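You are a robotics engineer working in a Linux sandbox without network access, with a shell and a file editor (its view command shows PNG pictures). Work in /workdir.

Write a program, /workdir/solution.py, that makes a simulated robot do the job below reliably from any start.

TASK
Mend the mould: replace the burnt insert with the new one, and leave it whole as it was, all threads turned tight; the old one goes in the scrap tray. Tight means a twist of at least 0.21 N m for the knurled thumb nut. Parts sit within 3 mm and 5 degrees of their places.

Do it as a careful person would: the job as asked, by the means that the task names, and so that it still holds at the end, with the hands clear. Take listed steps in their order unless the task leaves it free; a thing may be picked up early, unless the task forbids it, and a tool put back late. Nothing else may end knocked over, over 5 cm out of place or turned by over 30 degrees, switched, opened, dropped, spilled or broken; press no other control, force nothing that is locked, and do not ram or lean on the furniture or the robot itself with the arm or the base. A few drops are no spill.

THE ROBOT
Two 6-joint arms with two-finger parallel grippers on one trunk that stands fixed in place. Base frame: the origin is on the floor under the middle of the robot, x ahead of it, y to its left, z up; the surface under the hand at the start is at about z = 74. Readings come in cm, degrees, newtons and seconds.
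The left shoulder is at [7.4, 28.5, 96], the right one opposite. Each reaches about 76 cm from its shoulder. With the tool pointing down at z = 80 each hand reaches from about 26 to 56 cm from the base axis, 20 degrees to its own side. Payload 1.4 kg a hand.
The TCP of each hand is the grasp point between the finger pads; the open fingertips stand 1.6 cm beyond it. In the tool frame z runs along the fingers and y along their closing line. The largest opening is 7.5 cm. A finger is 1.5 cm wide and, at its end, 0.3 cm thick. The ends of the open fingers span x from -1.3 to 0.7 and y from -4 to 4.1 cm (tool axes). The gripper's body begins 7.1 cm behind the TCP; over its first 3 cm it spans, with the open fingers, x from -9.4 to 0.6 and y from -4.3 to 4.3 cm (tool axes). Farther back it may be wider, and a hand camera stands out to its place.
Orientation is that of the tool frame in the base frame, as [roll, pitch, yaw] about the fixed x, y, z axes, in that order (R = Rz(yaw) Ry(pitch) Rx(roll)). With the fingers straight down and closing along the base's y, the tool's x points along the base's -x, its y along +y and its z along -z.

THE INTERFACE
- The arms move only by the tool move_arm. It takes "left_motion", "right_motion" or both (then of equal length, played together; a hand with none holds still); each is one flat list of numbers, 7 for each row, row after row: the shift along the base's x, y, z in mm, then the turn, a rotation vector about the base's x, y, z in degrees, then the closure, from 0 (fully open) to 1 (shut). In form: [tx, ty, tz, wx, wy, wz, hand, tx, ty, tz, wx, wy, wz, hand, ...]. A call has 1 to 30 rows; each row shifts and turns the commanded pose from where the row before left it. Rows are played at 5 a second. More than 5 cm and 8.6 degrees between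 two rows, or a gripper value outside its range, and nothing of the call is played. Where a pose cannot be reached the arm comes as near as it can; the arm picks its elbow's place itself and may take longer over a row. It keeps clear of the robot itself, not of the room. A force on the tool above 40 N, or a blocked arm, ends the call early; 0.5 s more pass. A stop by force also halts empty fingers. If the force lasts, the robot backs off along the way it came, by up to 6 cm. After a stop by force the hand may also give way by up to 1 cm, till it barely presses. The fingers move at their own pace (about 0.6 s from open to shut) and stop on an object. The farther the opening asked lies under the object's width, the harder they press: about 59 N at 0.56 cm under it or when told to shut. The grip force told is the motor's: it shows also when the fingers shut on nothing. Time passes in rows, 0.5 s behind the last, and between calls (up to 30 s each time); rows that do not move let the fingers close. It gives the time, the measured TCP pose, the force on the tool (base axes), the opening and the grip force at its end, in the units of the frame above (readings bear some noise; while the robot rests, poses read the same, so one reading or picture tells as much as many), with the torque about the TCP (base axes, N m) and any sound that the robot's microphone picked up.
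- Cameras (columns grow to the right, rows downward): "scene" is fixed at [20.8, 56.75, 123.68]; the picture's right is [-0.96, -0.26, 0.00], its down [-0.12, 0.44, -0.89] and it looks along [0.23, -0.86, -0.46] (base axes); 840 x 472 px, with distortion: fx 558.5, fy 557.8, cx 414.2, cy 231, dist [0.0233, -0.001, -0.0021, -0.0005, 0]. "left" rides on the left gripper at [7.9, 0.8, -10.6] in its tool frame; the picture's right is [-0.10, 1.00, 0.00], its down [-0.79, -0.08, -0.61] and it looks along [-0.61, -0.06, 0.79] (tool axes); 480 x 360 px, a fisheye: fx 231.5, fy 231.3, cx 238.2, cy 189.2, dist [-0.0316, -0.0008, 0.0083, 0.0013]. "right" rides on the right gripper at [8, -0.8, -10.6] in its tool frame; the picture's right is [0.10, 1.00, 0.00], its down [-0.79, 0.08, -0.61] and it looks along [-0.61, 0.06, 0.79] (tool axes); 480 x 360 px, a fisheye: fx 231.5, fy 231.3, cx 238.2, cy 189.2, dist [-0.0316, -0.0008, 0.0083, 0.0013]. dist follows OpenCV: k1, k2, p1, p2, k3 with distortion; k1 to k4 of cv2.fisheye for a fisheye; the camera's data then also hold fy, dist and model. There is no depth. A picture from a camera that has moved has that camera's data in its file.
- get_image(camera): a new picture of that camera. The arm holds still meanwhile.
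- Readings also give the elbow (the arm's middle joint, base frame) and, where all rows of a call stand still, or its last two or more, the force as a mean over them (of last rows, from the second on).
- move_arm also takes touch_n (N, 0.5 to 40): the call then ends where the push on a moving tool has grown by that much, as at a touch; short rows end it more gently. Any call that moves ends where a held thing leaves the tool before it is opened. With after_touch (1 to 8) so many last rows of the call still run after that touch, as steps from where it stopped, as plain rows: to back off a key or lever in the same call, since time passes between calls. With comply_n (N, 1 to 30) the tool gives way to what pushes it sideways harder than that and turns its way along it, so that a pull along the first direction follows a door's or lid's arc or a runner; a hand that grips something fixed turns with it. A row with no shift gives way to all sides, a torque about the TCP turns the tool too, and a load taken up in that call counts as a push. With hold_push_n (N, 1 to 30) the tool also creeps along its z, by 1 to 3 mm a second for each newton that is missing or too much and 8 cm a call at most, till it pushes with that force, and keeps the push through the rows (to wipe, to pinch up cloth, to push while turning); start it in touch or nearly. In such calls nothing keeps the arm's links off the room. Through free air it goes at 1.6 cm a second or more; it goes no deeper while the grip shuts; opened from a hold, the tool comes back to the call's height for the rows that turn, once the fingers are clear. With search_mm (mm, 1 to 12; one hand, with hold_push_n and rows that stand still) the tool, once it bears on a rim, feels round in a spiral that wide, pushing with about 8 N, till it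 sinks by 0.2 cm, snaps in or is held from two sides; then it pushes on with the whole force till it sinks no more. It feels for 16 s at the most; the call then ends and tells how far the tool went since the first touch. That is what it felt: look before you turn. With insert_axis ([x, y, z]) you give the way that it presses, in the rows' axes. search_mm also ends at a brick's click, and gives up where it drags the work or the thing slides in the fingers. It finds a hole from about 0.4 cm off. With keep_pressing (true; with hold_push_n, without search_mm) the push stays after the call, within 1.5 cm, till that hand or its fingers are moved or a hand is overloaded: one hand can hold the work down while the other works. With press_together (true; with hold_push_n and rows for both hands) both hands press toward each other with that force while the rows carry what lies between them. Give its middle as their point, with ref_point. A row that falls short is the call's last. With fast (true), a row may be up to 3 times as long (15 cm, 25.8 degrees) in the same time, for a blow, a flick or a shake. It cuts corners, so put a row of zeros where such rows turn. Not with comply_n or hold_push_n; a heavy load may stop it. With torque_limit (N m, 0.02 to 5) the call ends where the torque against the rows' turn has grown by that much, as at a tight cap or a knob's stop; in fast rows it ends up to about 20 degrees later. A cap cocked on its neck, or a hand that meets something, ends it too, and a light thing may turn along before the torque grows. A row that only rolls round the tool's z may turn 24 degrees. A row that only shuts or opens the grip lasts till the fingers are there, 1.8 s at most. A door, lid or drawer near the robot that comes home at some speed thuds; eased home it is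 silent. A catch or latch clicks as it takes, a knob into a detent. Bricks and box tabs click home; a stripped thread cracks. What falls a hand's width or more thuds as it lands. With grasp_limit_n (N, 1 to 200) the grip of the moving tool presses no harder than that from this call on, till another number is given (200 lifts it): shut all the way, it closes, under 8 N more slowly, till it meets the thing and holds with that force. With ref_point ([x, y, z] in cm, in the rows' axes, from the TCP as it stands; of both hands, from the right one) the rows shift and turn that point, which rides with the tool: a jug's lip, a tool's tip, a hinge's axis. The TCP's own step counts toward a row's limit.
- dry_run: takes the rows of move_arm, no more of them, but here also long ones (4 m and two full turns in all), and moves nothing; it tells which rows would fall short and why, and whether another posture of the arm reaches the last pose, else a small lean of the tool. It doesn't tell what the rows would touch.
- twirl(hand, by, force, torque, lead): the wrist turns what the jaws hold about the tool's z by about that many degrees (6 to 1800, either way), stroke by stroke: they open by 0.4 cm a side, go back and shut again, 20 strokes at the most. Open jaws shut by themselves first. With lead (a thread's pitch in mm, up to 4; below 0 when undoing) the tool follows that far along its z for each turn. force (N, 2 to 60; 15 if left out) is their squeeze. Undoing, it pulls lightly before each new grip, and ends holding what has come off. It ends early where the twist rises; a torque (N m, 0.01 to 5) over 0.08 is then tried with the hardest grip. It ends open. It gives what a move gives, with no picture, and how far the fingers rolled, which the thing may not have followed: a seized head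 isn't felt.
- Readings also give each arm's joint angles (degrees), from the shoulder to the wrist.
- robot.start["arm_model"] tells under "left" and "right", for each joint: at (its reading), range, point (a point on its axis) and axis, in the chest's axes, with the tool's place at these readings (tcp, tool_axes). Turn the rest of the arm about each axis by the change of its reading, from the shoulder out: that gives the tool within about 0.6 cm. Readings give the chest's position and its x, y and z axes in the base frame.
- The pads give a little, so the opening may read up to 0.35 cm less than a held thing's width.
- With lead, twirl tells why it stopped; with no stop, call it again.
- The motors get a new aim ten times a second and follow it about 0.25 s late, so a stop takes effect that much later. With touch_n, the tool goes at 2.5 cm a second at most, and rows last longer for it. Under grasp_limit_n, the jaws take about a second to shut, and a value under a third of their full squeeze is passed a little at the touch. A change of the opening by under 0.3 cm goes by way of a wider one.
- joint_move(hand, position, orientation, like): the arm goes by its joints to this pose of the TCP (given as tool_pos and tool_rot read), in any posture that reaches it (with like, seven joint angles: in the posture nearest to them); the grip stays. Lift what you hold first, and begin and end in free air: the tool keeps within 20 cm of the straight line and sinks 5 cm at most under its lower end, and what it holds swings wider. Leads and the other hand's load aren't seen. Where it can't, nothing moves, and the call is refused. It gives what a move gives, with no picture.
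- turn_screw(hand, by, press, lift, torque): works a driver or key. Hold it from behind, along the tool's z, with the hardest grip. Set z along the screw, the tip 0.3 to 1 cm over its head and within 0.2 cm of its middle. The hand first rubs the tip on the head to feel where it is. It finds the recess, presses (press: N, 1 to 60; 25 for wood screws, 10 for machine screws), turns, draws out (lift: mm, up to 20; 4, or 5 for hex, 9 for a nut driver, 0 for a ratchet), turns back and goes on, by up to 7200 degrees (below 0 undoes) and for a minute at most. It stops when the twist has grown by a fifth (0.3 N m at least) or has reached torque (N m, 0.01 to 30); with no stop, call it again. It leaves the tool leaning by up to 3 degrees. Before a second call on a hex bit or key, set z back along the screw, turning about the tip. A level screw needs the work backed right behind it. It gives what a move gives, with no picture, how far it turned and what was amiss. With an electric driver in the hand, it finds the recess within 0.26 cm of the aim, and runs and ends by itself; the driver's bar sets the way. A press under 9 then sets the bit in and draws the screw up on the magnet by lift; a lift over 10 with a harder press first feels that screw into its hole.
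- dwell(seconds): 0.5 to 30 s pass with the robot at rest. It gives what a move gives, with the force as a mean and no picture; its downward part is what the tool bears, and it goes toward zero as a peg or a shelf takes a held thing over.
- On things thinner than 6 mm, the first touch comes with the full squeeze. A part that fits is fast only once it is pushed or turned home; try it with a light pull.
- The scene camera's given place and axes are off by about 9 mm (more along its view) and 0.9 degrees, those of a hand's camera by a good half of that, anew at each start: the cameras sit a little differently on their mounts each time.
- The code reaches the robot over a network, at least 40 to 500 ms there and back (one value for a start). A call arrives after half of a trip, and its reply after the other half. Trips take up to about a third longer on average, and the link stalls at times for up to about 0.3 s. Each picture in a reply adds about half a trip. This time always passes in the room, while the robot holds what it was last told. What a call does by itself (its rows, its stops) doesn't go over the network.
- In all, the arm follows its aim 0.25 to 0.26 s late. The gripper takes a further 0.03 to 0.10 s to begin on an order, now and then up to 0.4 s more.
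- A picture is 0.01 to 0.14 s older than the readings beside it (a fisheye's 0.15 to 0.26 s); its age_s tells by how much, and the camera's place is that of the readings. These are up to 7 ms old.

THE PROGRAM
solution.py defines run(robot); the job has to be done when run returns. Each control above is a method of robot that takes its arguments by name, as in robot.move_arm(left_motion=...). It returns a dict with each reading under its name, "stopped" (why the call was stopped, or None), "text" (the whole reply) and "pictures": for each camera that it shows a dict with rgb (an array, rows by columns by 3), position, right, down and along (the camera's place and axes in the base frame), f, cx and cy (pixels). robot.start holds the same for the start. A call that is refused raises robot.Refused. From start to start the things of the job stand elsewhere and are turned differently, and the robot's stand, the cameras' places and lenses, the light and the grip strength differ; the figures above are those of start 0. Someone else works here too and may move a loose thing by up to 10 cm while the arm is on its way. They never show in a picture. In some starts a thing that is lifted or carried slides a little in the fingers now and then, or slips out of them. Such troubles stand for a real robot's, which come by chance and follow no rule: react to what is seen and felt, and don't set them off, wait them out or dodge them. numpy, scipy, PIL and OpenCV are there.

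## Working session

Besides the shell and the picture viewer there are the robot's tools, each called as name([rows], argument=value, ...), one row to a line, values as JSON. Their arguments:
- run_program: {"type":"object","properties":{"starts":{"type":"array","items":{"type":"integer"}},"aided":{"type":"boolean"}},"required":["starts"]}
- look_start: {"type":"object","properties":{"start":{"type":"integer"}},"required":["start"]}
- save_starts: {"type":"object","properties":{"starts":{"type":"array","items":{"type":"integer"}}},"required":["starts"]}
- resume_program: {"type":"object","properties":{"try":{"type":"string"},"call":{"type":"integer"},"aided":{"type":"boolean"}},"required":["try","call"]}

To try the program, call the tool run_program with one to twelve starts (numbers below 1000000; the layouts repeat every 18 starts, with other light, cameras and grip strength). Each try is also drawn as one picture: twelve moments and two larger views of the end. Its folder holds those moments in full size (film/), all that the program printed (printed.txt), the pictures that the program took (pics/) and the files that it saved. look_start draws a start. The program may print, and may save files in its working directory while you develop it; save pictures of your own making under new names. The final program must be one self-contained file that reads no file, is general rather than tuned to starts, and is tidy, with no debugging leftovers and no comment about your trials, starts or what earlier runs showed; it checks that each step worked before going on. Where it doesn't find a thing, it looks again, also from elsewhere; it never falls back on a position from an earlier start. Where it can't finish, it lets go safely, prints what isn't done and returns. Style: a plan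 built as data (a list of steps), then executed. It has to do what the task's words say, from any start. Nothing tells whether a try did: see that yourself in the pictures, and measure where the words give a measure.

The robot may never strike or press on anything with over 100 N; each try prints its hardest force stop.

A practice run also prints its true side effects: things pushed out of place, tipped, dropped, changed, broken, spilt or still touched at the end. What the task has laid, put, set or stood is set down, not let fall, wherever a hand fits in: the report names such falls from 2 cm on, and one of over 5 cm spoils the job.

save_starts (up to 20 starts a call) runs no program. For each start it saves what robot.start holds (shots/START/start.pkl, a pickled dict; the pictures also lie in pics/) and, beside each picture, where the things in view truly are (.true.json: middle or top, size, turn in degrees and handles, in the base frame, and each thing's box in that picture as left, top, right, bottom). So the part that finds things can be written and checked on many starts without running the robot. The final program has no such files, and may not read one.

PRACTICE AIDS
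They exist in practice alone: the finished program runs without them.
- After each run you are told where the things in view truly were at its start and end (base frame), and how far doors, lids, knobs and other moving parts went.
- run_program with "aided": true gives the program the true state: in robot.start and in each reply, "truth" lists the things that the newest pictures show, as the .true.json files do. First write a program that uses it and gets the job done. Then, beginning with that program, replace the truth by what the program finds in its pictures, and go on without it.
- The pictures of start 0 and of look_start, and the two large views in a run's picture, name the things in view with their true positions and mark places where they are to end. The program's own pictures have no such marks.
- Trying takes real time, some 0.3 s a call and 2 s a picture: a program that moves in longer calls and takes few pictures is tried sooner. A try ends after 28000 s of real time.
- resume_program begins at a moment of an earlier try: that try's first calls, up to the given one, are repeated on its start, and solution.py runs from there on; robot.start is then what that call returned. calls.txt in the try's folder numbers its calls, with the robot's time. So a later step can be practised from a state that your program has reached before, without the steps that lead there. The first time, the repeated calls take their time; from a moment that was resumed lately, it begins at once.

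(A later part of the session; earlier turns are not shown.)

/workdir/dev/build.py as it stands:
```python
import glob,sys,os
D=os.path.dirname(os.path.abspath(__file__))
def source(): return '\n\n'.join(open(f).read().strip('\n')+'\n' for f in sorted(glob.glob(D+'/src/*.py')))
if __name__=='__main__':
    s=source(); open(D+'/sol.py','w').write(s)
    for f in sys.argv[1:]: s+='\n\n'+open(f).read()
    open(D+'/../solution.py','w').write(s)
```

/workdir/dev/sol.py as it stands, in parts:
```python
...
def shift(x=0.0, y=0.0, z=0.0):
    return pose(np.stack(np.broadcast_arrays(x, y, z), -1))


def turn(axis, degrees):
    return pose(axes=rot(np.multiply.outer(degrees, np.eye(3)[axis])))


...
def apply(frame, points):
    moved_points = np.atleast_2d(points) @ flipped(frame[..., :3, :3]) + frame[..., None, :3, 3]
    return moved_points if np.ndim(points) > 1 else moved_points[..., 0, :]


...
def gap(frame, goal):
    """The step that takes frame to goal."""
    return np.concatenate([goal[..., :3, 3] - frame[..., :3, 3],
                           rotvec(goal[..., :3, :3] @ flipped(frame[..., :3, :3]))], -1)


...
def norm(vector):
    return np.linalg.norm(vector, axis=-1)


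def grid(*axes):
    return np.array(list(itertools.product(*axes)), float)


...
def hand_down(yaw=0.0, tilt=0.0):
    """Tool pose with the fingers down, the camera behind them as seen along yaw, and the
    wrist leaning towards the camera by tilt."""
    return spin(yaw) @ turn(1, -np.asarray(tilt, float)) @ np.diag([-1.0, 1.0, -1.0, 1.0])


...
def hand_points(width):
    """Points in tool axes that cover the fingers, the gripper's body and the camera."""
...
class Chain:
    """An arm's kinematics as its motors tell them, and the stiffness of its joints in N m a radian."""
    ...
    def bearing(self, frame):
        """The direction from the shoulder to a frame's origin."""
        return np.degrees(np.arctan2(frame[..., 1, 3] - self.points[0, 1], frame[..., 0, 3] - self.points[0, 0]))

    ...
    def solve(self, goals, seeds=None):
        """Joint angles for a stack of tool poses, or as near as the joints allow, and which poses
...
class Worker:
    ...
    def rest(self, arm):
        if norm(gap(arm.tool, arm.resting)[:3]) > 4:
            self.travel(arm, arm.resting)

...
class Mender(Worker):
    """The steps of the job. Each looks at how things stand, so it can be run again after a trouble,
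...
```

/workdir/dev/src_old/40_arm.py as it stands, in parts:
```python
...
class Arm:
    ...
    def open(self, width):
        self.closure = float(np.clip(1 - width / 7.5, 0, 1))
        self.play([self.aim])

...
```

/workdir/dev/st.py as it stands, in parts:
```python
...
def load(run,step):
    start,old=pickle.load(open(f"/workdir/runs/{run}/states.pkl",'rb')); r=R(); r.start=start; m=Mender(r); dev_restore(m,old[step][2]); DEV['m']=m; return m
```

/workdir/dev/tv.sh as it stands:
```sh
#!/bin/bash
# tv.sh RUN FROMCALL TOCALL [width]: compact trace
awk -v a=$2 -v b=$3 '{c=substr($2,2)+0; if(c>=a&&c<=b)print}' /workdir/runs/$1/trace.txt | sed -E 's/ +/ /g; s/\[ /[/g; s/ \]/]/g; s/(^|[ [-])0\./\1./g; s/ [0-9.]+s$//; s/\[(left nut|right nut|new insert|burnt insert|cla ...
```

View /tmp/s.png

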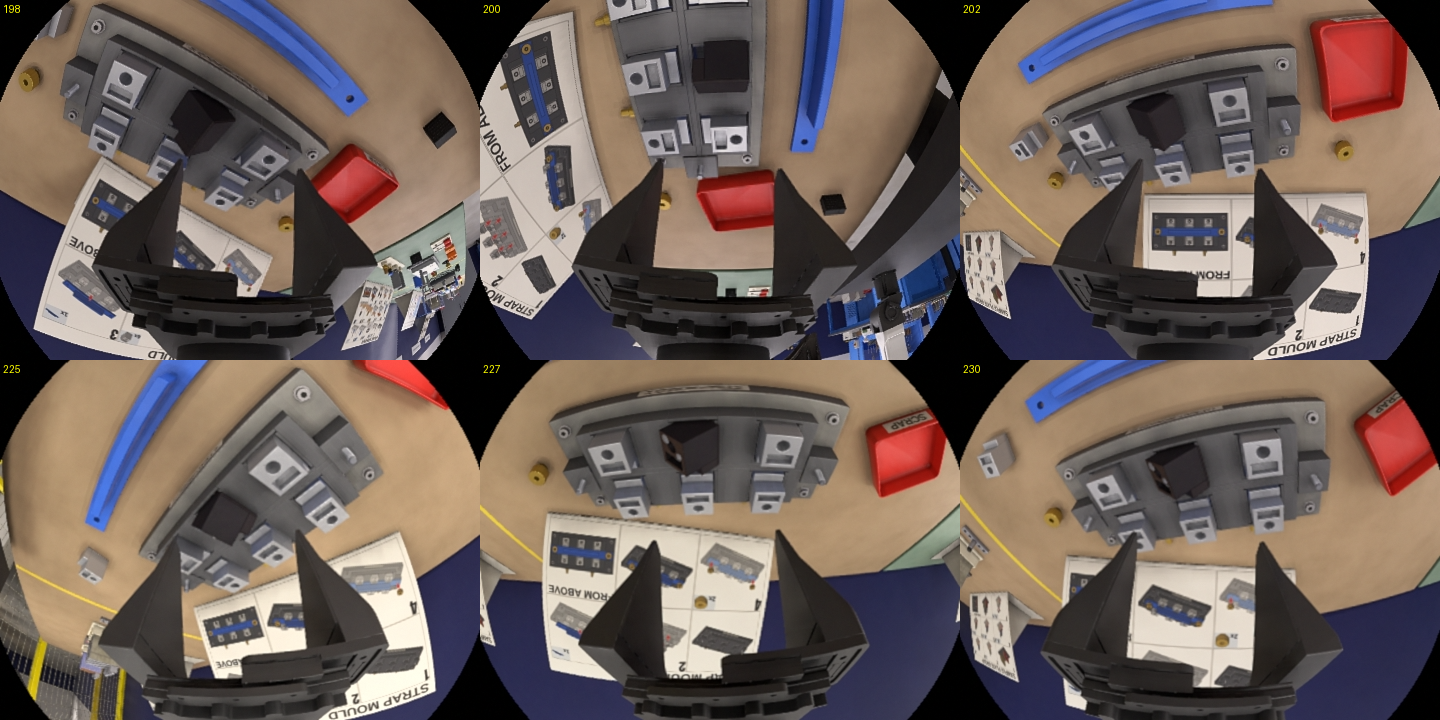

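```bash
cd /workdir/dev; ./tv.sh 022_start304 220 290 200 | head -60
```

```text
c220 INJECT burnt insert [42.95 1.84 81.88] yaw 31 tilt -0
c222 TROUBLE the burnt insert slipped out of the fingers
c222 recover 
c227 look r [40.22 -.24 87.28] yaw 41 tilt 12 .97/297 [-.08 .01 -.04 -.12 -.02 .07]
c227 locate -> burnt insert True .80 < T0.63 T0.60 T0.13 A0.86 L0.32 L0.66 L0.16> [T [33.8, 2.3, 75.6] yaw -39.0 tilt 90 est-true [.02 .17 -.12] lean 90.7]
c229 look r [36.4 .56 88.78] yaw 96 tilt 12 .96/175 [.13 -.17 -.05 -.04 -.06 -.13]
c229 locate -> burnt insert True .88 < A0.91> [T [33.8, 2.3, 75.6] yaw -39.0 tilt 90 est-true [-.05 .14 -.09] lean 89.0]
c229 righting -> burnt insert left cost 6.2 from [34.82 2.98 76.34] yaw -45 tilt 5 to [30.67 23.12 76.43] yaw -40 tilt 6 lean 89>90
c229 approach burnt insert
c233 look l [34.89 3.22 79.65] yaw -45 tilt 5 None [. . . . . .]
c233 locate -> burnt insert True .76 < A0.79 N0.54 L0.59> [T [33.8, 2.3, 75.6] yaw -39.0 tilt 90 est-true [.02 -.06 -.11] lean 93.0]
c235 settle -> miss [.06 -.07 .06 -.12 -.13 -.02] lead [.07 -.07 .13 -.16 -.09 -.02]
c236 look l [34.78 2.9 79.48] yaw -46 tilt 9 None [. . . . . .]
c236 locate -> burnt insert True .75 < A0.78 N0.58 L0.59> [T [33.8, 2.3, 75.6] yaw -39.0 tilt 90 est-true [.04 -.11 -.13] lean 93.3]
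c237 approach -> miss [-.15 .03 -.14 .35 .15 -.1]
c238 clasp -> w 4.59 50.8N [T [33.8, 2.3, 75.6] yaw 2.0 tilt 90 est-true [.04 -.11 -.13] lean 93.3]
c240 look l [34.7 2.97 78.91] yaw -46 tilt 9 None [. . . . . .] hold True [-.03 -.06 -.02 -.3 -.01 .37] [T [33.5, 2.6, 78.0] yaw 138.0 tilt 89 est-true [.05 -.17 -.06] lean 92.3]
c240 lift -> True [T [33.5, 2.6, 78.0] yaw 138.0 tilt 89 est-true [.05 -.17 -.06] lean 92.3]
c240 set_down burnt insert [32. 22. 75.6] yaw -130 tilt -0
c242 look l [30.64 23.25 80.04] yaw -40 tilt 6 None [. . . . . .] hold True [-. .01 .02 .03 -.01 -.13] [T [27.9, 22.4, 79.3] yaw 140.0 tilt 86 est-true [.16 -.02 -.23] lean 89.5]
c244 lower -> [0] -.16 off [-.1 .06 -.16 -.32 -.09 -.25] F [-1.3 1.3 3.7]
c246 look l [30.68 23.26 79.43] yaw -40 tilt 6 None [. . . . . .]
c246 locate -> burnt insert True .84 < N0.69 N0.59 L0.87 L0.74> [T [28.1, 22.3, 75.6] yaw -62.0 tilt 90 est-true [.1 .02 -.17] lean 92.1]
c249 look l [28.61 23.47 87.31] yaw -16 tilt 12 .64/91 [.54 .21 .49 -.84 -.36 .93]
c249 locate -> burnt insert True .81 < L0.84 L0.57> [T [28.1, 22.3, 75.6] yaw -62.0 tilt 90 est-true [.94 .09 .1] lean 90.8]
c251 look l [31.77 21.39 88.82] yaw 33 tilt 12 .92/163 [-.2 -.15 -.16 .12 .05 -.34]
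c251 locate -> burnt insert True .92 < A0.95> [T [28.1, 22.3, 75.6] yaw -62.0 tilt 90 est-true [.24 .14 -.24] lean 90.4]
c251 righting -> burnt insert left cost 13.8 from [30.54 23.53 76.02] yaw -40 tilt 30 to [29.92 23.99 76.7] yaw 4 tilt -40 lean 90>20
c251 approach burnt insert
c253 !! ["left hand out of reach, approached as far as the arm can: row 15 (row 15: the arm would meet the robot's body; short by 1.5 cm and .0 degrees)"]
c254 TROUBLE the left arm could not reach its goal
c254 recover 
c255 righting -> burnt insert left cost 13.8 from [30.54 23.53 76.02] yaw -40 tilt 30 to [29.92 23.99 76.7] yaw 4 tilt -40 lean 90>20
c255 approach burnt insert
c257 !! ["left hand out of reach, approached as far as the arm can: row 3 (row 3: the arm would meet the robot's body; short by 1.5 cm and .0 degrees)"]
c258 TROUBLE the left arm could not reach its goal
c258 recover 
c259 !! ["left hand out of reach, approached as far as the arm can: row 1 (row 1: the arm would meet the robot's body; short by .3 cm and 2.0 degrees)"]
c260 TROUBLE the left arm could not reach its goal
c260 recover 
c261 !! ["left hand out of reach, approached as far as the arm can: row 1 (row 1: the arm would meet the robot's body; short by .3 cm and 2.0 degrees)"]
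c262 TROUBLE the left arm could not reach its goal
c262 recover 
c263 !! ["left hand out of reach, approached as far as the arm can: row 1 (row 1: the arm would meet the robot's body; short by .3 cm and 2.0 degrees)"]
c264 TROUBLE the left arm could not reach its goal
c264 recover 
c265 !! ["left hand out of reach, approached as far as the arm can: row 1 (row 1: the arm would meet the robot's body; short by .3 cm and 2.0 degrees)"]
c266 TROUBLE the left arm could not reach its goal
c266 recover 
c267 !! ["left hand out of reach, approached as far as the arm can: row 1 (row 1: the arm would meet the robot's body; short by .3 cm and 2.0 degrees)"]
c268 TROUBLE the left arm could not reach its goal
c268 recover 
c269 righting -> burnt insert left cost 13.8 from [30.54 23.53 76.02] yaw -40 tilt 30 to [29.92 23.99 76.7] yaw 4 tilt -40 lean 90>20
c269 approach burnt insert
c271 !! ["left hand out of reach, approached as far as the arm can: row 3 (row 3: the arm would meet the robot's body; short by 1.4 cm and .0 degrees)"]
c272 TROUBLE the left arm could not reach its goal
c272 recover 
c273 righting -> burnt insert left cost 13.8 from [30.54 23.53 76.02] yaw -40 tilt 30 to [29.92 23.99 76.7] yaw 4 tilt -40 lean 90>20
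c273 approach burnt insert
c275 !! ["left hand out of reach, approached as far as the arm can: row 3 (row 3: the arm would meet the robot's body; short by 1.5 cm and .0 degrees)"]
```

```bash
cd /workdir/dev; ./tv.sh 022_start308 385 405 200 | head -14; echo; ./tv.sh 022_start301 160 184 220 | head -24
```

```text
c386 look l [21.56 16.83 87.16] yaw -40 tilt 12 .82/304 [-.01 -.01 .03 .03 .02 -.15]
c386 locate -> burnt insert False .00 < P0.41 T0.21 T0.21 L0.36 L0.22 L0.28> [T [44.4, -7.2, 78.7] yaw -90.0 tilt 48 est-true [-18.51 23.84 -2.36] lean 90.3]
c388 look l [23.63 14.09 89.] yaw 10 tilt 11 .87/230 [.04 . .02 -.04 .09 -.01]
c388 locate -> burnt insert False .00 < T0.38 T0.25 L0.56 L0.44 L0.29> [T [44.4, -7.2, 78.7] yaw -90.0 tilt 48 est-true [-18.51 23.84 -2.36] lean 90.3]
c390 look l [24.58 15.13 88.89] yaw -90 tilt 11 .96/280 [-.01 -.06 .04 -.09 -.07 .04]
c390 locate -> burnt insert False .00 < P0.64 T0.53 T0.16 T0.17 L0.69 L0.16 L0.18> [T [44.4, -7.2, 78.7] yaw -90.0 tilt 48 est-true [-18.51 23.84 -2.36] lean 90.3]
c391 !! ["left hand out of reach, approached as far as the arm can: row 8 (row 8: the arm would meet the robot's body; short by .6 cm and 3.0 degrees)"]
c392 TROUBLE the left arm could not reach its goal
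c392 recover 
c395 look l [21.73 16.51 87.02] yaw -40 tilt 12 .84/310 [-.03 -.01 -.07 -.03 .01 .]
c395 locate -> burnt insert False .00 < P0.38 T0.56 T0.24 T0.22 L0.56 L0.34 L0.23 L0.25> [T [44.4, -7.2, 78.7] yaw -90.0 tilt 48 est-true [-18.51 23.84 -2.36] lean 90.3]
c397 look l [23.8 13.4 88.76] yaw 9 tilt 12 .89/224 [.21 -.49 -.14 .13 -.13 .04]
c397 locate -> burnt insert False .00 < T0.22 L0.56 L0.42> [T [44.4, -7.2, 78.7] yaw -90.0 tilt 48 est-true [-18.51 23.84 -2.36] lean 90.3]
c399 look l [24.81 15.1 88.98] yaw -90 tilt 12 .93/284 [-.02 -.06 -. -.07 -.04 -.1]

c160 clasp -> w 1.19 39.6N [T [47.4, -2.0, 80.3] yaw -90.0 tilt 0 est-true [.1 . -.03] lean .0]
c162 look r [47.55 -2.06 85.16] yaw 88 tilt 14 .88/250 [-.05 .03 -.08 -.01 -.03 -.05] hold True [.01 .03 -.04 -.22 .2 .08] [T [47.3, -2.0, 83.5] yaw -90.0 tilt 0 est-true [.05 .06 .06] lean .6]
c162 lift -> True [T [47.3, -2.0, 83.5] yaw -90.0 tilt 0 est-true [.05 .06 .06] lean .6]
c162 set_down clamp bar [28. -14. 74.] yaw 18 tilt -0
c163 INJECT clamp bar [40.68 -6.07 81.36] yaw 5 tilt 1
c165 TROUBLE the right arm let go for practice
c165 recover 
c166 set_down clamp bar [56. -26. 74.] yaw -30 tilt -0
c167 !! ['stopped in row 14 (right hand): the held thing left the tool; the commanded pose is now the measured one']
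c168 TROUBLE the clamp bar slipped out of the fingers
c168 recover 
c173 look r [50.91 -23.69 89.33] yaw 8 tilt 12 .92/434 [-.04 .13 -. -.15 .19 .1]
c173 locate -> clamp bar True .92 < L0.97> [T [57.2, -23.4, 75.2] yaw -115.0 tilt 108 est-true [.1 -.12 -.15] lean 107.7]
c173 TROUBLE no hand can take the clamp bar from where it lies
c173 recover 
c175 look r [51.35 -23.66 87.67] yaw 8 tilt 12 .91/428 [.04 -.24 .06 .08 -.04 -.25]
c175 locate -> clamp bar True .91 < T0.64 L0.94> [T [57.2, -23.4, 75.2] yaw -115.0 tilt 108 est-true [.1 -.09 -.18] lean 107.9]
c175 TROUBLE no hand can take the clamp bar from where it lies
c175 recover 
c177 look r [51.44 -23.39 87.65] yaw 8 tilt 12 .93/436 [.02 -.03 -.02 .01 -.01 -.01]
c177 locate -> clamp bar True .93 < T0.65 L0.96> [T [57.2, -23.4, 75.2] yaw -115.0 tilt 108 est-true [.1 -.11 -.18] lean 107.9]
c177 TROUBLE no hand can take the clamp bar from where it lies
c177 recover 
c179 look r [51.32 -23.28 87.43] yaw 8 tilt 12 .92/432 [-.02 .02 .01 .02 .01 -.01]
```

```bash
cd /workdir/dev; ./tv.sh 022_start306 162 195 200 | head -36
```

```text
c162 INJECT clamp bar [39.66 -18.43 81.41] yaw 1 tilt 1
c164 TROUBLE the clamp bar slipped out of the fingers
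c164 recover 
c169 look r [35.87 -19.6 88.88] yaw 19 tilt 11 .90/318 [-.09 -.04 .03 .05 .03 .]
c169 locate -> clamp bar True .87 < L0.93> [T [30.9, -18.6, 75.2] yaw -90.0 tilt 108 est-true [.15 .28 -.37] lean 106.6]
c169 righting -> clamp bar right cost 30.2 from [31.86 -18.15 77.49] yaw -89 tilt 0 to [29.61 -18.41 76.59] yaw -110 tilt 0 lean 107>35
c169 approach clamp bar
c172 look r [31.07 -18.35 80.73] yaw -90 tilt 0 .90/351 [.11 -.11 .03 -.12 .06 -.24]
c172 locate -> clamp bar True .78 < A0.98> [T [30.9, -18.6, 75.2] yaw -90.0 tilt 108 est-true [.18 .28 -.44] lean 106.3]
c174 settle -> miss [.07 .03 .07 .01 -.1 -.04] lead [.08 -.02 .07 -.1 .06 .06]
c175 look r [30.89 -18.2 80.41] yaw -89 tilt -0 .92/358 [-.03 .02 . -. -.01 .15]
c175 locate -> clamp bar True .78 < A0.98> [T [30.9, -18.6, 75.2] yaw -90.0 tilt 108 est-true [.14 .29 -.24] lean 107.4]
c176 approach -> miss [.1 .04 -.12 -.29 -.13 -.37]
c177 clasp -> w .78 58.8N [T [31.0, -18.6, 75.2] yaw -90.0 tilt 108 est-true [.04 .29 -.24] lean 107.4]
c179 look r [31.5 -18.19 80.27] yaw -90 tilt 1 .91/359 [-.03 -.06 -.05 -.17 .06 -.05] hold True [. .04 -.02 -.31 .15 .25] [T [30.6, -18.7, 77.7] yaw -90.0 tilt 108 est-true [.19 .3 -.22] lean 107.3]
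c179 lift -> True [T [30.6, -18.7, 77.7] yaw -90.0 tilt 108 est-true [.19 .3 -.22] lean 107.3]
c179 set_down clamp bar [28. -18. 74.95] yaw 160 tilt 35
c181 look r [29.56 -18.51 79.98] yaw -109 tilt -1 None [. . . . . .] hold True [-. -.01 -.08 -.07 .3 -.09] [T [26.9, -18.0, 79.4] yaw -111.0 tilt 38 est-true [.02 .35 .41] lean 37.4]
c181 TROUBLE the place for the clamp bar is taken
c181 recover 
c182 set_down clamp bar [34. -46. 75.13] yaw -120 tilt 43
c184 look r [34.52 -44.64 80.49] yaw -31 tilt 0 None [. . . . . .] hold True [. .02 .06 -.22 -.08 -.08] [T [33.6, -47.1, 79.7] yaw -31.0 tilt 44 est-true [-.56 -.1 .27] lean 43.6]
c184 TROUBLE the place for the clamp bar is taken
c184 recover 
c185 set_down clamp bar [48. 20. 75.13] yaw 30 tilt 43
c188 look r [46.78 18.98 81.05] yaw 120 tilt 0 None [. . . . . .] hold True [.01 -. -.02 .17 -.1 -.02] [T [49.3, 20.4, 80.3] yaw 119.0 tilt 43 est-true [.28 -.04 .29] lean 42.8]
c188 TROUBLE the place for the clamp bar is taken
c188 recover 
c189 TROUBLE there is no room for the clamp bar
c189 recover 
c190 TROUBLE there is no room for the clamp bar
c190 recover 
c191 TROUBLE there is no room for the clamp bar
c191 recover 
c191 TROUBLE there is no room for the clamp bar
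c191 recover 
```

```bash
cd /workdir/dev; python3 v3.py 022_start306 "[181,184,188]"; cat v3.py | head -20
```

```text
from hn import *
ims=[]
run=sys.argv[1]
for c in eval(sys.argv[2]):
    sc,v,arm,T=setup(run,c); im=v.rgb.astype(np.uint8); ims.append(im)
    m=np.zeros_like(im)
    for k,col in dict(table=(200,170,120),red=(255,0,0),blue=(0,0,255),brass=(255,255,0),steel=(180,180,180),soot=(60,60,60)).items(): m[v.colours[k]]=col
    m[~v.free]//=3; ims.append(m)
sheet(ims,'/tmp/s.png',4,1,list(range(len(ims))))
```

View /tmp/s.png

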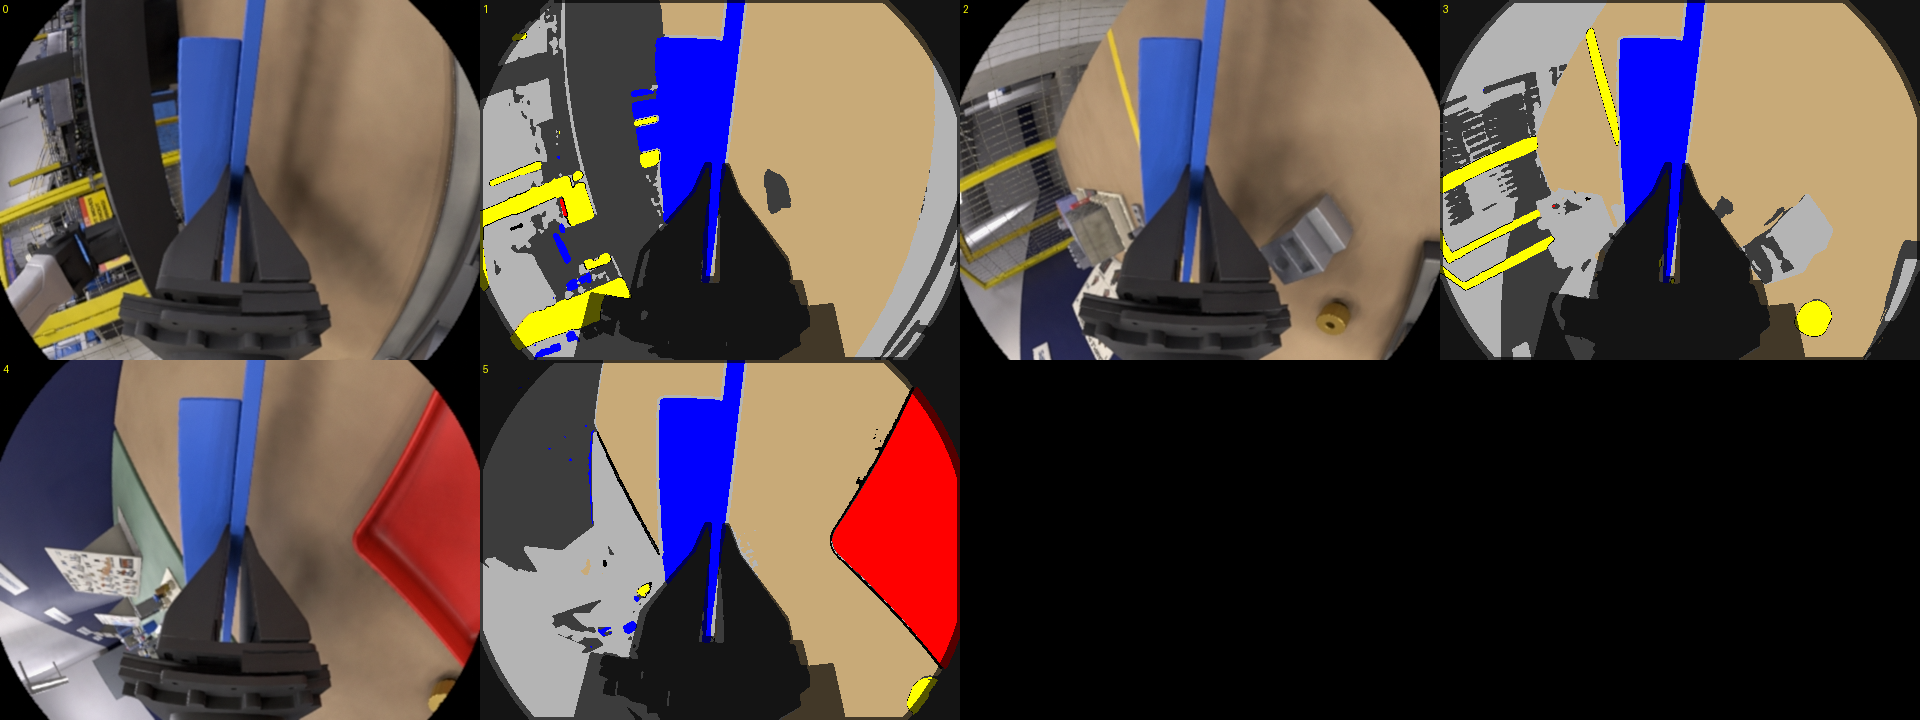

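```bash
cd /workdir/dev; grep -n "STEP 7" ../runs/022_start307/trace.txt | cut -c1-60; ./tv.sh 022_start307 345 420 210 | grep -v "settle" | head -48
```

```text
274: 733.2 c337 STEP 7 screw the left nut tight
c345 look l [47.47 1.43 85.32] yaw 63 tilt 10 .91/242 [-.09 -.02 .01 .15 .22 .06]
c345 route -> left nut direct True left cost 2.3 from [55.81 18.05 76.13] yaw 0 tilt 10 to [47.48 1.53 82.1] yaw 63 tilt 10 lean 0>0
c345 approach left nut
c348 look l [55.98 17.92 79.77] yaw 0 tilt 11 None [. . . . . .]
c348 locate -> left nut True .92 < N0.92> [T [55.7, 16.7, 75.0] yaw -55.0 tilt 0 est-true [.02 .13 -.29] lean 1.1]
c350 look l [55.68 17.88 79.2] yaw 0 tilt 10 None [. . . . . .]
c350 locate -> left nut True .95 < N0.95> [T [55.7, 16.7, 75.0] yaw -55.0 tilt 0 est-true [.06 .29 -.17] lean .6]
c351 approach -> miss [.13 -.07 .18 -.22 -.09 -.06]
c352 clasp -> w 2.83 42.4N [T [55.8, 16.8, 75.1] yaw -55.0 tilt 0 est-true [-.04 .19 -.27] lean .6]
c354 look l [55.79 17.92 79.18] yaw 0 tilt 11 None [. . . . . .] hold True [.01 -.04 -.02 .27 -.06 -.05] [T [55.8, 16.7, 78.2] yaw -55.0 tilt 1 est-true [.05 .26 -.2] lean .9]
c354 lift -> True [T [55.8, 16.7, 78.2] yaw -55.0 tilt 1 est-true [.05 .26 -.2] lean .9]
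c354 seat left nut
c356 look l [47.71 1.7 84.67] yaw 63 tilt 10 .90/234 [.16 .15 .04 .04 .04 .18] hold True [.04 -. .01 .06 .03 -.01] [T [47.7, .8, 83.5] yaw 11.0 tilt 2 est-true [.05 .11 -.03] lean 1.0]
c359 look l [47.33 1.38 82.82] yaw 63 tilt 10 .85/198 [-.12 -.1 -.06 .05 -.01 -.1] hold True [-.01 -. .01 -.02 -.01 .01] [T [47.3, .5, 81.7] yaw 11.0 tilt 1 est-true [.07 .11 -.09] lean .0]
c363 look l [47.52 1.4 83.38] yaw 63 tilt 10 .88/205 [.09 .01 .04 .01 -.08 .09] hold True [-. -.01 . .17 .01 -.03] [T [47.5, .6, 82.2] yaw 11.0 tilt 1 est-true [.07 .03 -.03] lean .6]
c365 look l [47.31 1.59 82.83] yaw 64 tilt 10 .85/193 [-.1 .02 -.08 -.06 .06 -.02] hold True [.01 .01 -.01 -.18 .01 .03] [T [47.3, .7, 81.7] yaw 11.0 tilt 0 est-true [.04 .12 -.08] lean .4]
c367 look l [47.41 1.53 82.96] yaw 63 tilt 10 .88/199 [.05 -.01 .06 .01 .04 -.06] hold True [-. .01 . -.16 -.04 .03] [T [47.4, .7, 81.8] yaw 11.0 tilt 1 est-true [.04 .06 -.05] lean .3]
c368 lower -> [.29] .19 off [.13 -.05 .19 -.36 -.24 .09] F [4.2 -2. 1.1]
c369 look l [47.45 1.45 82.29] yaw 63 tilt 10 .86/194 [-.08 -.03 -.07 .09 .1 -.13] hold False [. . . . . .] [T [47.4, .6, 81.2] yaw 11.0 tilt 1 est-true [.09 .08 -.12] lean .3]
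c370 play -> lag [-.34 -.07 -.32 .35 .58 -.04] yaw -137 z 82.64 F [-1.8 1.5 -.6] T .01 w 2.79
c371 look l [48.15 2.16 82.27] yaw -137 tilt 10 .90/343 [.11 .01 .05 -.01 -.19 .12] hold False [. . . . . .] [T [47.9, 1.1, 81.2] yaw 171.0 tilt 1 est-true [-.08 -.1 -.14] lean .1]
c373 TROUBLE the fingers did not close on the left nut
c373 recover 
c377 locate -> left nut passing True .85 < T0.88> [T [57.2, 6.1, 75.0] yaw 160.0 tilt 180 est-true [-.63 .17 .02] lean .1]
c377 look l [44.35 4.43 86.66] yaw -34 tilt 12 .90/345 [.12 .16 -.1 .15 -.01 .24]
c377 locate -> left nut True .90 < T0.90> [T [57.2, 6.1, 75.0] yaw 160.0 tilt 180 est-true [-.63 .17 .02] lean .1]
c377 swing_for -> left tilt 10 -136..64
c380 look l [47.76 2.05 85.52] yaw -136 tilt 10 .87/362 [-.11 -.07 .02 .09 -. -.]
c382 look l [47.21 1.79 85.38] yaw -37 tilt 10 .89/366 [-.05 -.08 .08 -.03 -.04 -.14]
c384 look l [47.43 1.44 85.3] yaw 63 tilt 10 .91/242 [-.01 -.06 .08 . .04 -.01]
c384 route -> left nut direct False left cost 19.6 from [56.32 7.3 76.17] yaw -15 tilt 20 to [55.78 18.37 76.21] yaw -60 tilt 20 lean 0>0
c384 approach left nut
c387 look l [56.2 7.01 79.52] yaw -15 tilt 20 .86/192 [-.02 -.16 .11 -.27 -.03 -.12]
c387 locate -> left nut True .88 < T0.74 T0.79 A0.92> [T [57.2, 6.1, 75.0] yaw 160.0 tilt 180 est-true [.2 -.04 -.09] lean 177.8]
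c387 TROUBLE the left nut lies otherwise than it was seen before
c387 recover 
c390 locate -> left nut passing True .85 < T0.85> [T [57.2, 6.1, 75.0] yaw 160.0 tilt 180 est-true [-.44 .31 -.01] lean .1]
c390 look l [53.59 8.42 86.52] yaw -24 tilt 24 .92/493 [-.18 -.09 .04 .11 .12 -.02]
c390 locate -> left nut True .85 < T0.85 T0.85> [T [57.2, 6.1, 75.0] yaw 160.0 tilt 180 est-true [-.44 .31 -.01] lean .1]
c390 swing_for -> left tilt 10 -136..64
c393 look l [47.79 2.14 85.07] yaw -136 tilt 11 .90/363 [-.01 .11 -.07 -.01 .09 -.06]
c395 look l [47.31 1.82 85.41] yaw -37 tilt 10 .90/374 [-.03 .01 .01 .01 .12 -.07]
c397 look l [47.43 1.42 85.4] yaw 63 tilt 10 .91/242 [.07 .04 .05 .03 -.03 .03]
c397 route -> left nut direct False left cost 19.5 from [56.5 7.43 76.14] yaw -14 tilt 20 to [55.78 18.37 76.21] yaw -60 tilt 20 lean 0>0
c397 approach left nut
c400 look l [56.33 7.31 79.73] yaw -14 tilt 20 .84/178 [-.05 -.11 .03 .04 -.02 -.03]
c400 locate -> left nut True .86 < T0.73 T0.79 A0.90> [T [57.2, 6.1, 75.0] yaw 160.0 tilt 180 est-true [.13 -.04 -.04] lean 177.9]
c400 TROUBLE the left nut lies otherwise than it was seen before
```

```bash
cd /workdir/dev
cat > x_dry.py <<'EOF'
import pickle
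def run(robot):
    m=Mender(robot); rng=np.random.default_rng(int(abs(robot.start['right_tool_pos'][0]*1000))); out=[]
    for arm in m.arms[::-1]: m.rest(arm)
    while len(out)<450:
        arm=m.arms[rng.integers(2)]
        g=shift(rng.uniform(17,40),arm.outward*rng.uniform(-15,52),rng.choice([76,78,81,86,92]))
        g=g@hand_down(arm.chain.bearing(g)+rng.uniform(-110,110),rng.uniform(-45,50))@turn(0,rng.uniform(-40,40)*(rng.random()<.2))
        q,ok=arm.chain.solve(g[None])
        if not ok[0]: continue
        w=gap(arm.aim,g); c=float(rng.choice([0,.6]))
        try: t=robot.dry_run(**{arm.side+'_motion':[*(w[:3]*10),*w[3:],c]})['text']
        except robot.Refused as e: t='REF '+str(e)
        out.append((arm.side,g,q[0],c,t))
    pickle.dump(({k:v for k,v in robot.start.items()},out),open('dry.pkl','wb'))
EOF
python3 build.py x_dry.py
```

```text
(no output)
```

run_program(starts=[312,313,314,315], aided=true)

```text
start 312: the program ran to its end; ended at 82 s after 452 calls; force stops 0; side effects: none; picture: runs/023_start312/film.png
truly, at the start (base frame, cm): insert middle [44.4, 5.5, 78.0], turned -90.0 degrees; insert middle [52.1, -25.7, 76.0], turned 160.0 degrees; insert middle [44.4, -9.5, 78.0], turned -90.0 degrees; insert middle [50.6, 5.5, 78.0], turned 90.0 degrees; insert middle [50.6, -2.0, 78.0], turned 90.0 degrees; insert middle [50.6, -9.5, 78.0], turned 90.0 degrees; clamp bar middle [47.5, -2.0, 80.3], turned -90.0 degrees; knurled thumb nut middle [47.5, 10.8, 80.1], turned -90.0 degrees; knurled thumb nut middle [47.5, -14.8, 80.1], turned -90.0 degrees; burnt insert middle [44.4, -2.0, 78.0], turned -90.0 degrees; mould scrap top [39.0, 20.3, 74.4], turned -93.0 degrees; jaw pad middle [25.5, 23.0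, 75.7], turned -87.0 degrees; scrap tray middle [39.0, 20.3, 75.5], turned -93.0 degrees
truly, at the end (base frame, cm): insert middle [44.4, 5.5, 78.0], turned -90.0 degrees; insert middle [52.1, -25.7, 76.0], turned 160.0 degrees; insert middle [44.4, -9.5, 78.0], turned -90.0 degrees; insert middle [50.6, 5.5, 78.0], turned 90.0 degrees; insert middle [50.6, -2.0, 78.0], turned 90.0 degrees; insert middle [50.6, -9.5, 78.0], turned 90.0 degrees; clamp bar middle [47.5, -2.0, 80.3], turned -90.0 degrees; knurled thumb nut middle [47.5, 10.8, 80.1], turned -90.0 degrees; knurled thumb nut middle [47.5, -14.8, 80.1], turned -90.0 degrees; burnt insert middle [44.4, -2.0, 78.0], turned -90.0 degrees; mould scrap top [39.0, 20.3, 74.4], turned -93.0 degrees; jaw pad middle [25.5, 23.0, 75.7], turned -87.0 degrees; scrap tray middle [39.0, 20.3, 75.5], turned -93.0 degrees; black-tipped post strap middle [45.3, -55.5, 75.9], turned 0.0 degrees; pasted negative plate middle [45.3, -63.5, 81.6], turned 0.0 degrees; pasted negative plate middle [45.3, -67.1, 81.6], turned 0.0 degrees

start 313: the program ran to its end; ended at 30 s after 452 calls; force stops 0; side effects: none; picture: runs/023_start313/film.png
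truly, at the start (base frame, cm): insert middle [44.4, 5.5, 78.0], turned -90.0 degrees; insert middle [32.6, 7.8, 76.0], turned 75.0 degrees; insert middle [44.4, -9.5, 78.0], turned -90.0 degrees; insert middle [50.6, 5.5, 78.0], turned 90.0 degrees; insert middle [50.6, -2.0, 78.0], turned 90.0 degrees; insert middle [50.6, -9.5, 78.0], turned 90.0 degrees; clamp bar middle [47.5, -2.0, 80.3], turned -90.0 degrees; knurled thumb nut middle [47.5, 10.8, 80.1], turned -90.0 degrees; knurled thumb nut middle [47.5, -14.8, 80.1], turned -90.0 degrees; burnt insert middle [44.4, -2.0, 78.0], turned -90.0 degrees; mould scrap top [39.4, 27.9, 74.4], turned -117.0 degrees; jaw pad middle [25.5, 23.0, 75.7], turned -87.0 degrees; scrap tray middle [39.4, 27.9, 75.5], turned -117.0 degrees
truly, at the end (base frame, cm): insert middle [44.4, 5.5, 78.0], turned -90.0 degrees; insert middle [32.6, 7.8, 76.0], turned 75.0 degrees; insert middle [44.4, -9.5, 78.0], turned -90.0 degrees; insert middle [50.6, 5.5, 78.0], turned 90.0 degrees; insert middle [50.6, -2.0, 78.0], turned 90.0 degrees; insert middle [50.6, -9.5, 78.0], turned 90.0 degrees; clamp bar middle [47.5, -2.0, 80.3], turned -90.0 degrees; knurled thumb nut middle [47.5, 10.8, 80.1], turned -90.0 degrees; knurled thumb nut middle [47.5, -14.8, 80.1], turned -90.0 degrees; burnt insert middle [44.4, -2.0, 78.0], turned -90.0 degrees; mould scrap top [39.4, 27.9, 74.4], turned -117.0 degrees; jaw pad middle [25.5, 23.0, 75.7], turned -87.0 degrees; scrap tray middle [39.4, 27.9, 75.5], turned -117.0 degrees; black-tipped post strap middle [45.3, -55.5, 75.9], turned 0.0 degrees; pasted negative plate middle [45.3, -63.5, 81.6], turned 0.0 degrees; pasted negative plate middle [45.3, -67.1, 81.6], turned 0.0 degrees

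start 314: the program ran to its end; ended at 148 s after 452 calls; force stops 0; side effects: none; picture: runs/023_start314/film.png
truly, at the start (base frame, cm): insert middle [44.4, -4.5, 78.0], turned -90.0 degrees; insert middle [42.1, -34.0, 76.0], turned 64.0 degrees; insert middle [44.4, -19.5, 78.0], turned -90.0 degrees; insert middle [50.6, -4.5, 78.0], turned 90.0 degrees; insert middle [50.6, -12.0, 78.0], turned 90.0 degrees; insert middle [50.6, -19.5, 78.0], turned 90.0 degrees; clamp bar middle [47.5, -12.0, 80.3], turned -90.0 degrees; knurled thumb nut middle [47.5, 0.8, 80.1], turned -90.0 degrees; knurled thumb nut middle [47.5, -24.8, 80.1], turned -90.0 degrees; burnt insert middle [44.4, -12.0, 78.0], turned -90.0 degrees; mould scrap top [57.2, 14.5, 74.4], turned -80.0 degrees; lock pin middle [34.0, 68.1, 75.6], turned -90.0 degrees; jaw pad middle [25.5, 13.0, 75.7], turned -87.0 degrees; jaw pad middle [44.5, 68.5, 75.7], turned -90.0 degrees; leaflet middle [67.8, -18.0, 87.3], turned -95.0 degrees; gripper jaw middle [54.0, 68.5, 78.6], turned -90.0 degrees
truly, at the end (base frame, cm): insert middle [44.4, -4.5, 78.0], turned -90.0 degrees; insert middle [42.1, -34.0, 76.0], turned 64.0 degrees; insert middle [44.4, -19.5, 78.0], turned -90.0 degrees; insert middle [50.6, -4.5, 78.0], turned 90.0 degrees; insert middle [50.6, -12.0, 78.0], turned 90.0 degrees; insert middle [50.6, -19.5, 78.0], turned 90.0 degrees; clamp bar middle [47.5, -12.0, 80.3], turned -90.0 degrees; knurled thumb nut middle [47.5, 0.8, 80.1], turned -90.0 degrees; knurled thumb nut middle [47.5, -24.8, 80.1], turned -90.0 degrees; burnt insert middle [44.4, -12.0, 78.0], turned -90.0 degrees; mould scrap top [57.2, 14.5, 74.4], turned -80.0 degrees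; jaw pad middle [25.5, 13.0, 75.7], turned -87.0 degrees; lock pin middle [34.0, 68.1, 75.6], turned -90.0 degrees; black-tipped post strap middle [45.3, -65.5, 75.9], turned 0.0 degrees; jaw pad middle [44.5, 68.5, 75.7], turned -90.0 degrees; scrap tray middle [57.2, 14.5, 75.5], turned -80.0 degrees

start 315: the program ran to its end; ended at 101 s after 452 calls; force stops 0; side effects: none; picture: runs/023_start315/film.png
truly, at the start (base frame, cm): insert middle [44.4, -9.5, 78.0], turned -90.0 degrees; insert middle [29.1, -36.0, 76.0], turned 31.0 degrees; insert middle [44.4, -24.5, 78.0], turned -90.0 degrees; insert middle [50.6, -9.5, 78.0], turned 90.0 degrees; insert middle [50.6, -17.0, 78.0], turned 90.0 degrees; insert middle [50.6, -24.5, 78.0], turned 90.0 degrees; clamp bar middle [47.5, -17.0, 80.3], turned -90.0 degrees; knurled thumb nut middle [47.5, -4.2, 80.1], turned -90.0 degrees; knurled thumb nut middle [47.5, -29.8, 80.1], turned -90.0 degrees; burnt insert middle [44.4, -17.0, 78.0], turned -90.0 degrees; mould scrap top [50.4, 15.1, 74.4], turned -65.0 degrees; jaw pad middle [25.5, 8.0, 75.7], turned -87.0 degrees; scrap tray middle [50.4, 15.1, 75.5], turned -65.0 degrees
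truly, at the end (base frame, cm): insert middle [44.4, -9.5, 78.0], turned -90.0 degrees; insert middle [29.1, -36.0, 76.0], turned 31.0 degrees; insert middle [44.4, -24.5, 78.0], turned -90.0 degrees; insert middle [50.6, -9.5, 78.0], turned 90.0 degrees; insert middle [50.6, -17.0, 78.0], turned 90.0 degrees; insert middle [50.6, -24.5, 78.0], turned 90.0 degrees; clamp bar middle [47.5, -17.0, 80.3], turned -90.0 degrees; knurled thumb nut middle [47.5, -4.2, 80.1], turned -90.0 degrees; knurled thumb nut middle [47.5, -29.8, 80.1], turned -90.0 degrees; burnt insert middle [44.4, -17.0, 78.0], turned -90.0 degrees; mould scrap top [50.4, 15.1, 74.4], turned -65.0 degrees; lock pin middle [34.0, 63.1, 75.6], turned -90.0 degrees; jaw pad middle [25.5, 8.0, 75.7], turned -87.0 degrees; jaw pad middle [44.5, 63.5, 75.7], turned -90.0 degrees; scrap tray middle [50.4, 15.1, 75.5], turned -65.0 degrees; gripper jaw middle [54.0, 63.5, 78.6], turned -90.0 degrees
```

```bash
cd /workdir/dev; cat > dry.py <<'EOF'
import build,pickle,glob,re,collections; exec(build.source())
np.set_printoptions(precision=1,suppress=True,linewidth=200)
D=[]
for f in glob.glob('/workdir/runs/023*/dry.pkl'):
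    st,out=pickle.load(open(f,'rb')); D+=out
if __name__=='__main__':
    c=collections.Counter(re.sub(r'[-\d.]+','#',d[4])[:230] for d in D)
    for k,v in c.most_common(10): print(v,repr(k))
    ch=Chain(st,'left'); print(ch.points,ch.low,ch.high,ch.zero)
EOF
python3 dry.py
```

```text
1421 'every row is in reach'
120 "right hand would fall short: row # (row #: the arm would meet the robot's body; short by # cm and # degrees; no clear posture reaches the last pose from here; it does with the tool turned by [#, #, #] degrees about the base axes)"
106 "left hand would fall short: row # (row #: the arm would meet the robot's body; short by # cm and # degrees; no clear posture reaches the last pose from here; it does with the tool turned by [#, #, #] degrees about the base axes)"
77 "left hand would fall short: row # (row #: the arm would meet the robot's body; short by # cm and # degrees; no clear posture reaches the last pose from here)"
68 "right hand would fall short: row # (row #: the arm would meet the robot's body; short by # cm and # degrees; no clear posture reaches the last pose from here)"
6 "right hand would fall short: row # (row #: the arm would meet the robot's body; short by # cm and # degrees; another posture of the arm reaches the last pose)"
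2 "left hand would fall short: row # (row #: the arm would meet the robot's body; short by # cm and # degrees; another posture of the arm reaches the last pose)"
[[  6.   30.   91.9]
 [  7.7  29.   96. ]
 [ 13.2  25.8 121.6]
 [ 35.1  13.3 122. ]
 [ 38.4  11.4 114.5]
 [ 34.9  13.3 111.1]] [-145.5  -85.5   20.   -85.5    4.5 -115.5] [170.5 115.5 172.5  85.5 175.5 115.5] [29.9 13.8 89.  78.2 89.7 29.8]
```

```bash
cd /workdir/dev; cat > /tmp/d.py <<'EOF'
from dry import *
G=np.array([d[1] for d in D]); Q=np.array([d[2] for d in D]); bad=np.array(['short' in d[4] for d in D]); out=np.array([1 if d[0]=='left' else -1 for d in D])
P=apply(G,hand_points(7.5)); 
def box(P,x1,z1): return np.hypot(np.maximum(P[...,0]-x1,0),np.maximum(P[...,2]-z1,0))+np.minimum(np.maximum(P[...,0]-x1,P[...,2]-z1),0)
d1=box(P,15.7,86.8).min(1)
sh=np.c_[np.full(len(G),6.),30*out]; 
rad=norm(P[...,:2]-sh[:,None]); d2=np.hypot(rad,np.maximum(P[...,2]-98,0)).min(1)
import matplotlib; matplotlib.use('Agg'); import matplotlib.pyplot as plt
fig,a=plt.subplots(1,3,figsize=(16,5.5))
for ax,(u,v) in zip(a,((d1,d2),(d1,Q[:,2]),(Q[:,3],d2))):
    ax.scatter(u[~bad],v[~bad],s=5,c='g'); ax.scatter(u[bad],v[bad],s=5,c='r'); ax.grid()
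plt.tight_layout(); plt.savefig('/tmp/s.png',dpi=80)
EOF
PYTHONPATH=.:$PYTHONPATH python3 /tmp/d.py
```

```text
Traceback (most recent call last):
  File "/tmp/d.py", line 8, in <module>
    import matplotlib; matplotlib.use('Agg'); import matplotlib.pyplot as plt
    ^^^^^^^^^^^^^^^^^
ModuleNotFoundError: No module named 'matplotlib'
```

View /tmp/s.png

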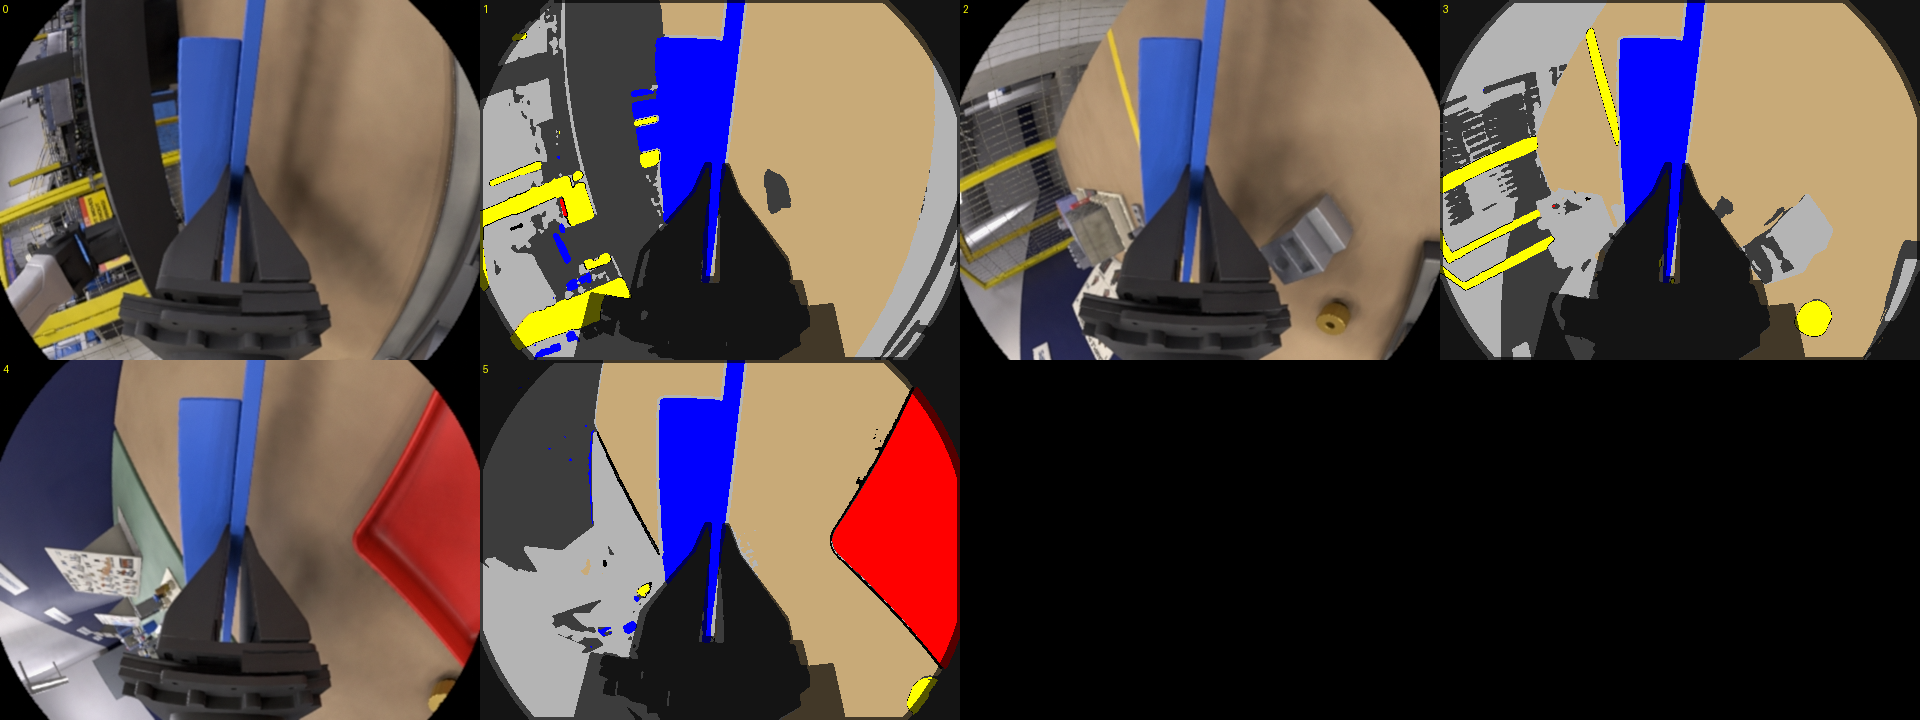

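```bash
cd /workdir/dev; cat > /tmp/d.py <<'EOF'
from dry import *
G=np.array([d[1] for d in D]); Q=np.array([d[2] for d in D]); bad=np.array(['short' in d[4] for d in D]); out=np.array([1 if d[0]=='left' else -1 for d in D])
def box(P,x1,z1): return np.hypot(np.maximum(P[...,0]-x1,0),np.maximum(P[...,2]-z1,0))+np.minimum(np.maximum(P[...,0]-x1,P[...,2]-z1),0)
sh=np.c_[np.full(len(G),6.),30*out]
P=apply(G,hand_points(7.5)); d1=box(P,15.7,86.8).min(1)
cam=apply(G,np.array([[9.,0,-10]]))[:,0]
d2=np.hypot(norm(cam[:,:2]-sh),np.maximum(cam[:,2]-98,0))
def tab(u,v,ub,vb):
    print('     '+''.join(f"{b:8.0f}" for b in ub[:-1]))
    for a,b in zip(vb,vb[1:]): print(f"{a:5.0f}"+''.join(f"{(bad&m).sum():4d}/{m.sum():<3d}" if m.any() else ' '*8 for c,d in zip(ub,ub[1:]) for m in[(v>=a)&(v<b)&(u>=c)&(u<d)]))
ub=[-20,-2,0,1,2,3,4,5,6,8,12,50]
tab(d1,d2,ub,[0,10,12,14,16,18,20,24,80]); tab(d1,Q[:,3],ub,[-90,-30,0,30,50,70,90])
for i in np.flatnonzero(bad&(d1>5))[:14]: print(G[i,:3,3],Q[i],round(d1[i],1),round(d2[i],1),D[i][4][70:110])
EOF
PYTHONPATH=.:$PYTHONPATH python3 /tmp/d.py
```

```text
          -20      -2       0       1       2       3       4       5       6       8      12
    0  17/18   17/20    1/2     3/5     2/5     5/7     1/4     2/3     0/1                  
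   10  10/11    7/7     1/5     0/6     0/2     1/5     0/3     0/1     0/3     0/1          
   12   8/8    14/17    3/11    0/6     0/3     0/4     0/3     0/2     0/5     0/1          
   14  16/17   18/24    1/5     3/12    1/6     0/14    0/9     0/5     0/3     0/3          
   16  12/12   13/20    3/10    0/5     0/8     0/14    0/9     0/10    0/6     0/2     0/1  
   18  18/21    9/13    3/7     0/6     0/8     0/16    0/11    0/12    0/19    0/12    0/1  
   20  22/28   12/24    2/12    1/13    0/13    0/17    0/19    0/21    0/49    0/70    0/12 
   24  75/81   50/63   15/35   12/38    1/34    0/46    0/43    0/59    0/92    0/237   0/304
          -20      -2       0       1       2       3       4       5       6       8      12
  -90   3/4     1/1     1/1     0/1     1/2     0/4     0/2     0/1     0/3     0/2     0/1  
  -30  25/25   12/12    4/6     2/4     0/2     0/6     0/2     0/7     0/15    0/18    0/4  
    0  74/86   42/71    7/30    5/23    0/24    0/23    0/15    1/31    0/40    0/73    0/35 
   30  45/47   46/58    8/25    8/33    2/24    4/30    0/29    1/37    0/48    0/100   0/81 
   50  25/26   27/34    7/19    3/28    1/24    1/41    1/36    0/28    0/51    0/89    0/122
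   70   6/8    12/12    2/6     1/2     0/3     1/19    0/17    0/9     0/21    0/44    0/75 
[21.9 22.7 92. ] [ 11.6 -55.  154.4  42.3  70.7 -22.7] 5.3 6.0 's body; short by 2.7 cm and 10.0 degree
[24.6 18.3 92. ] [ 35.4 -41.9 151.7  29.3  96.    6.9] 5.5 8.7 's body; short by 5.2 cm and 13.0 degree
```

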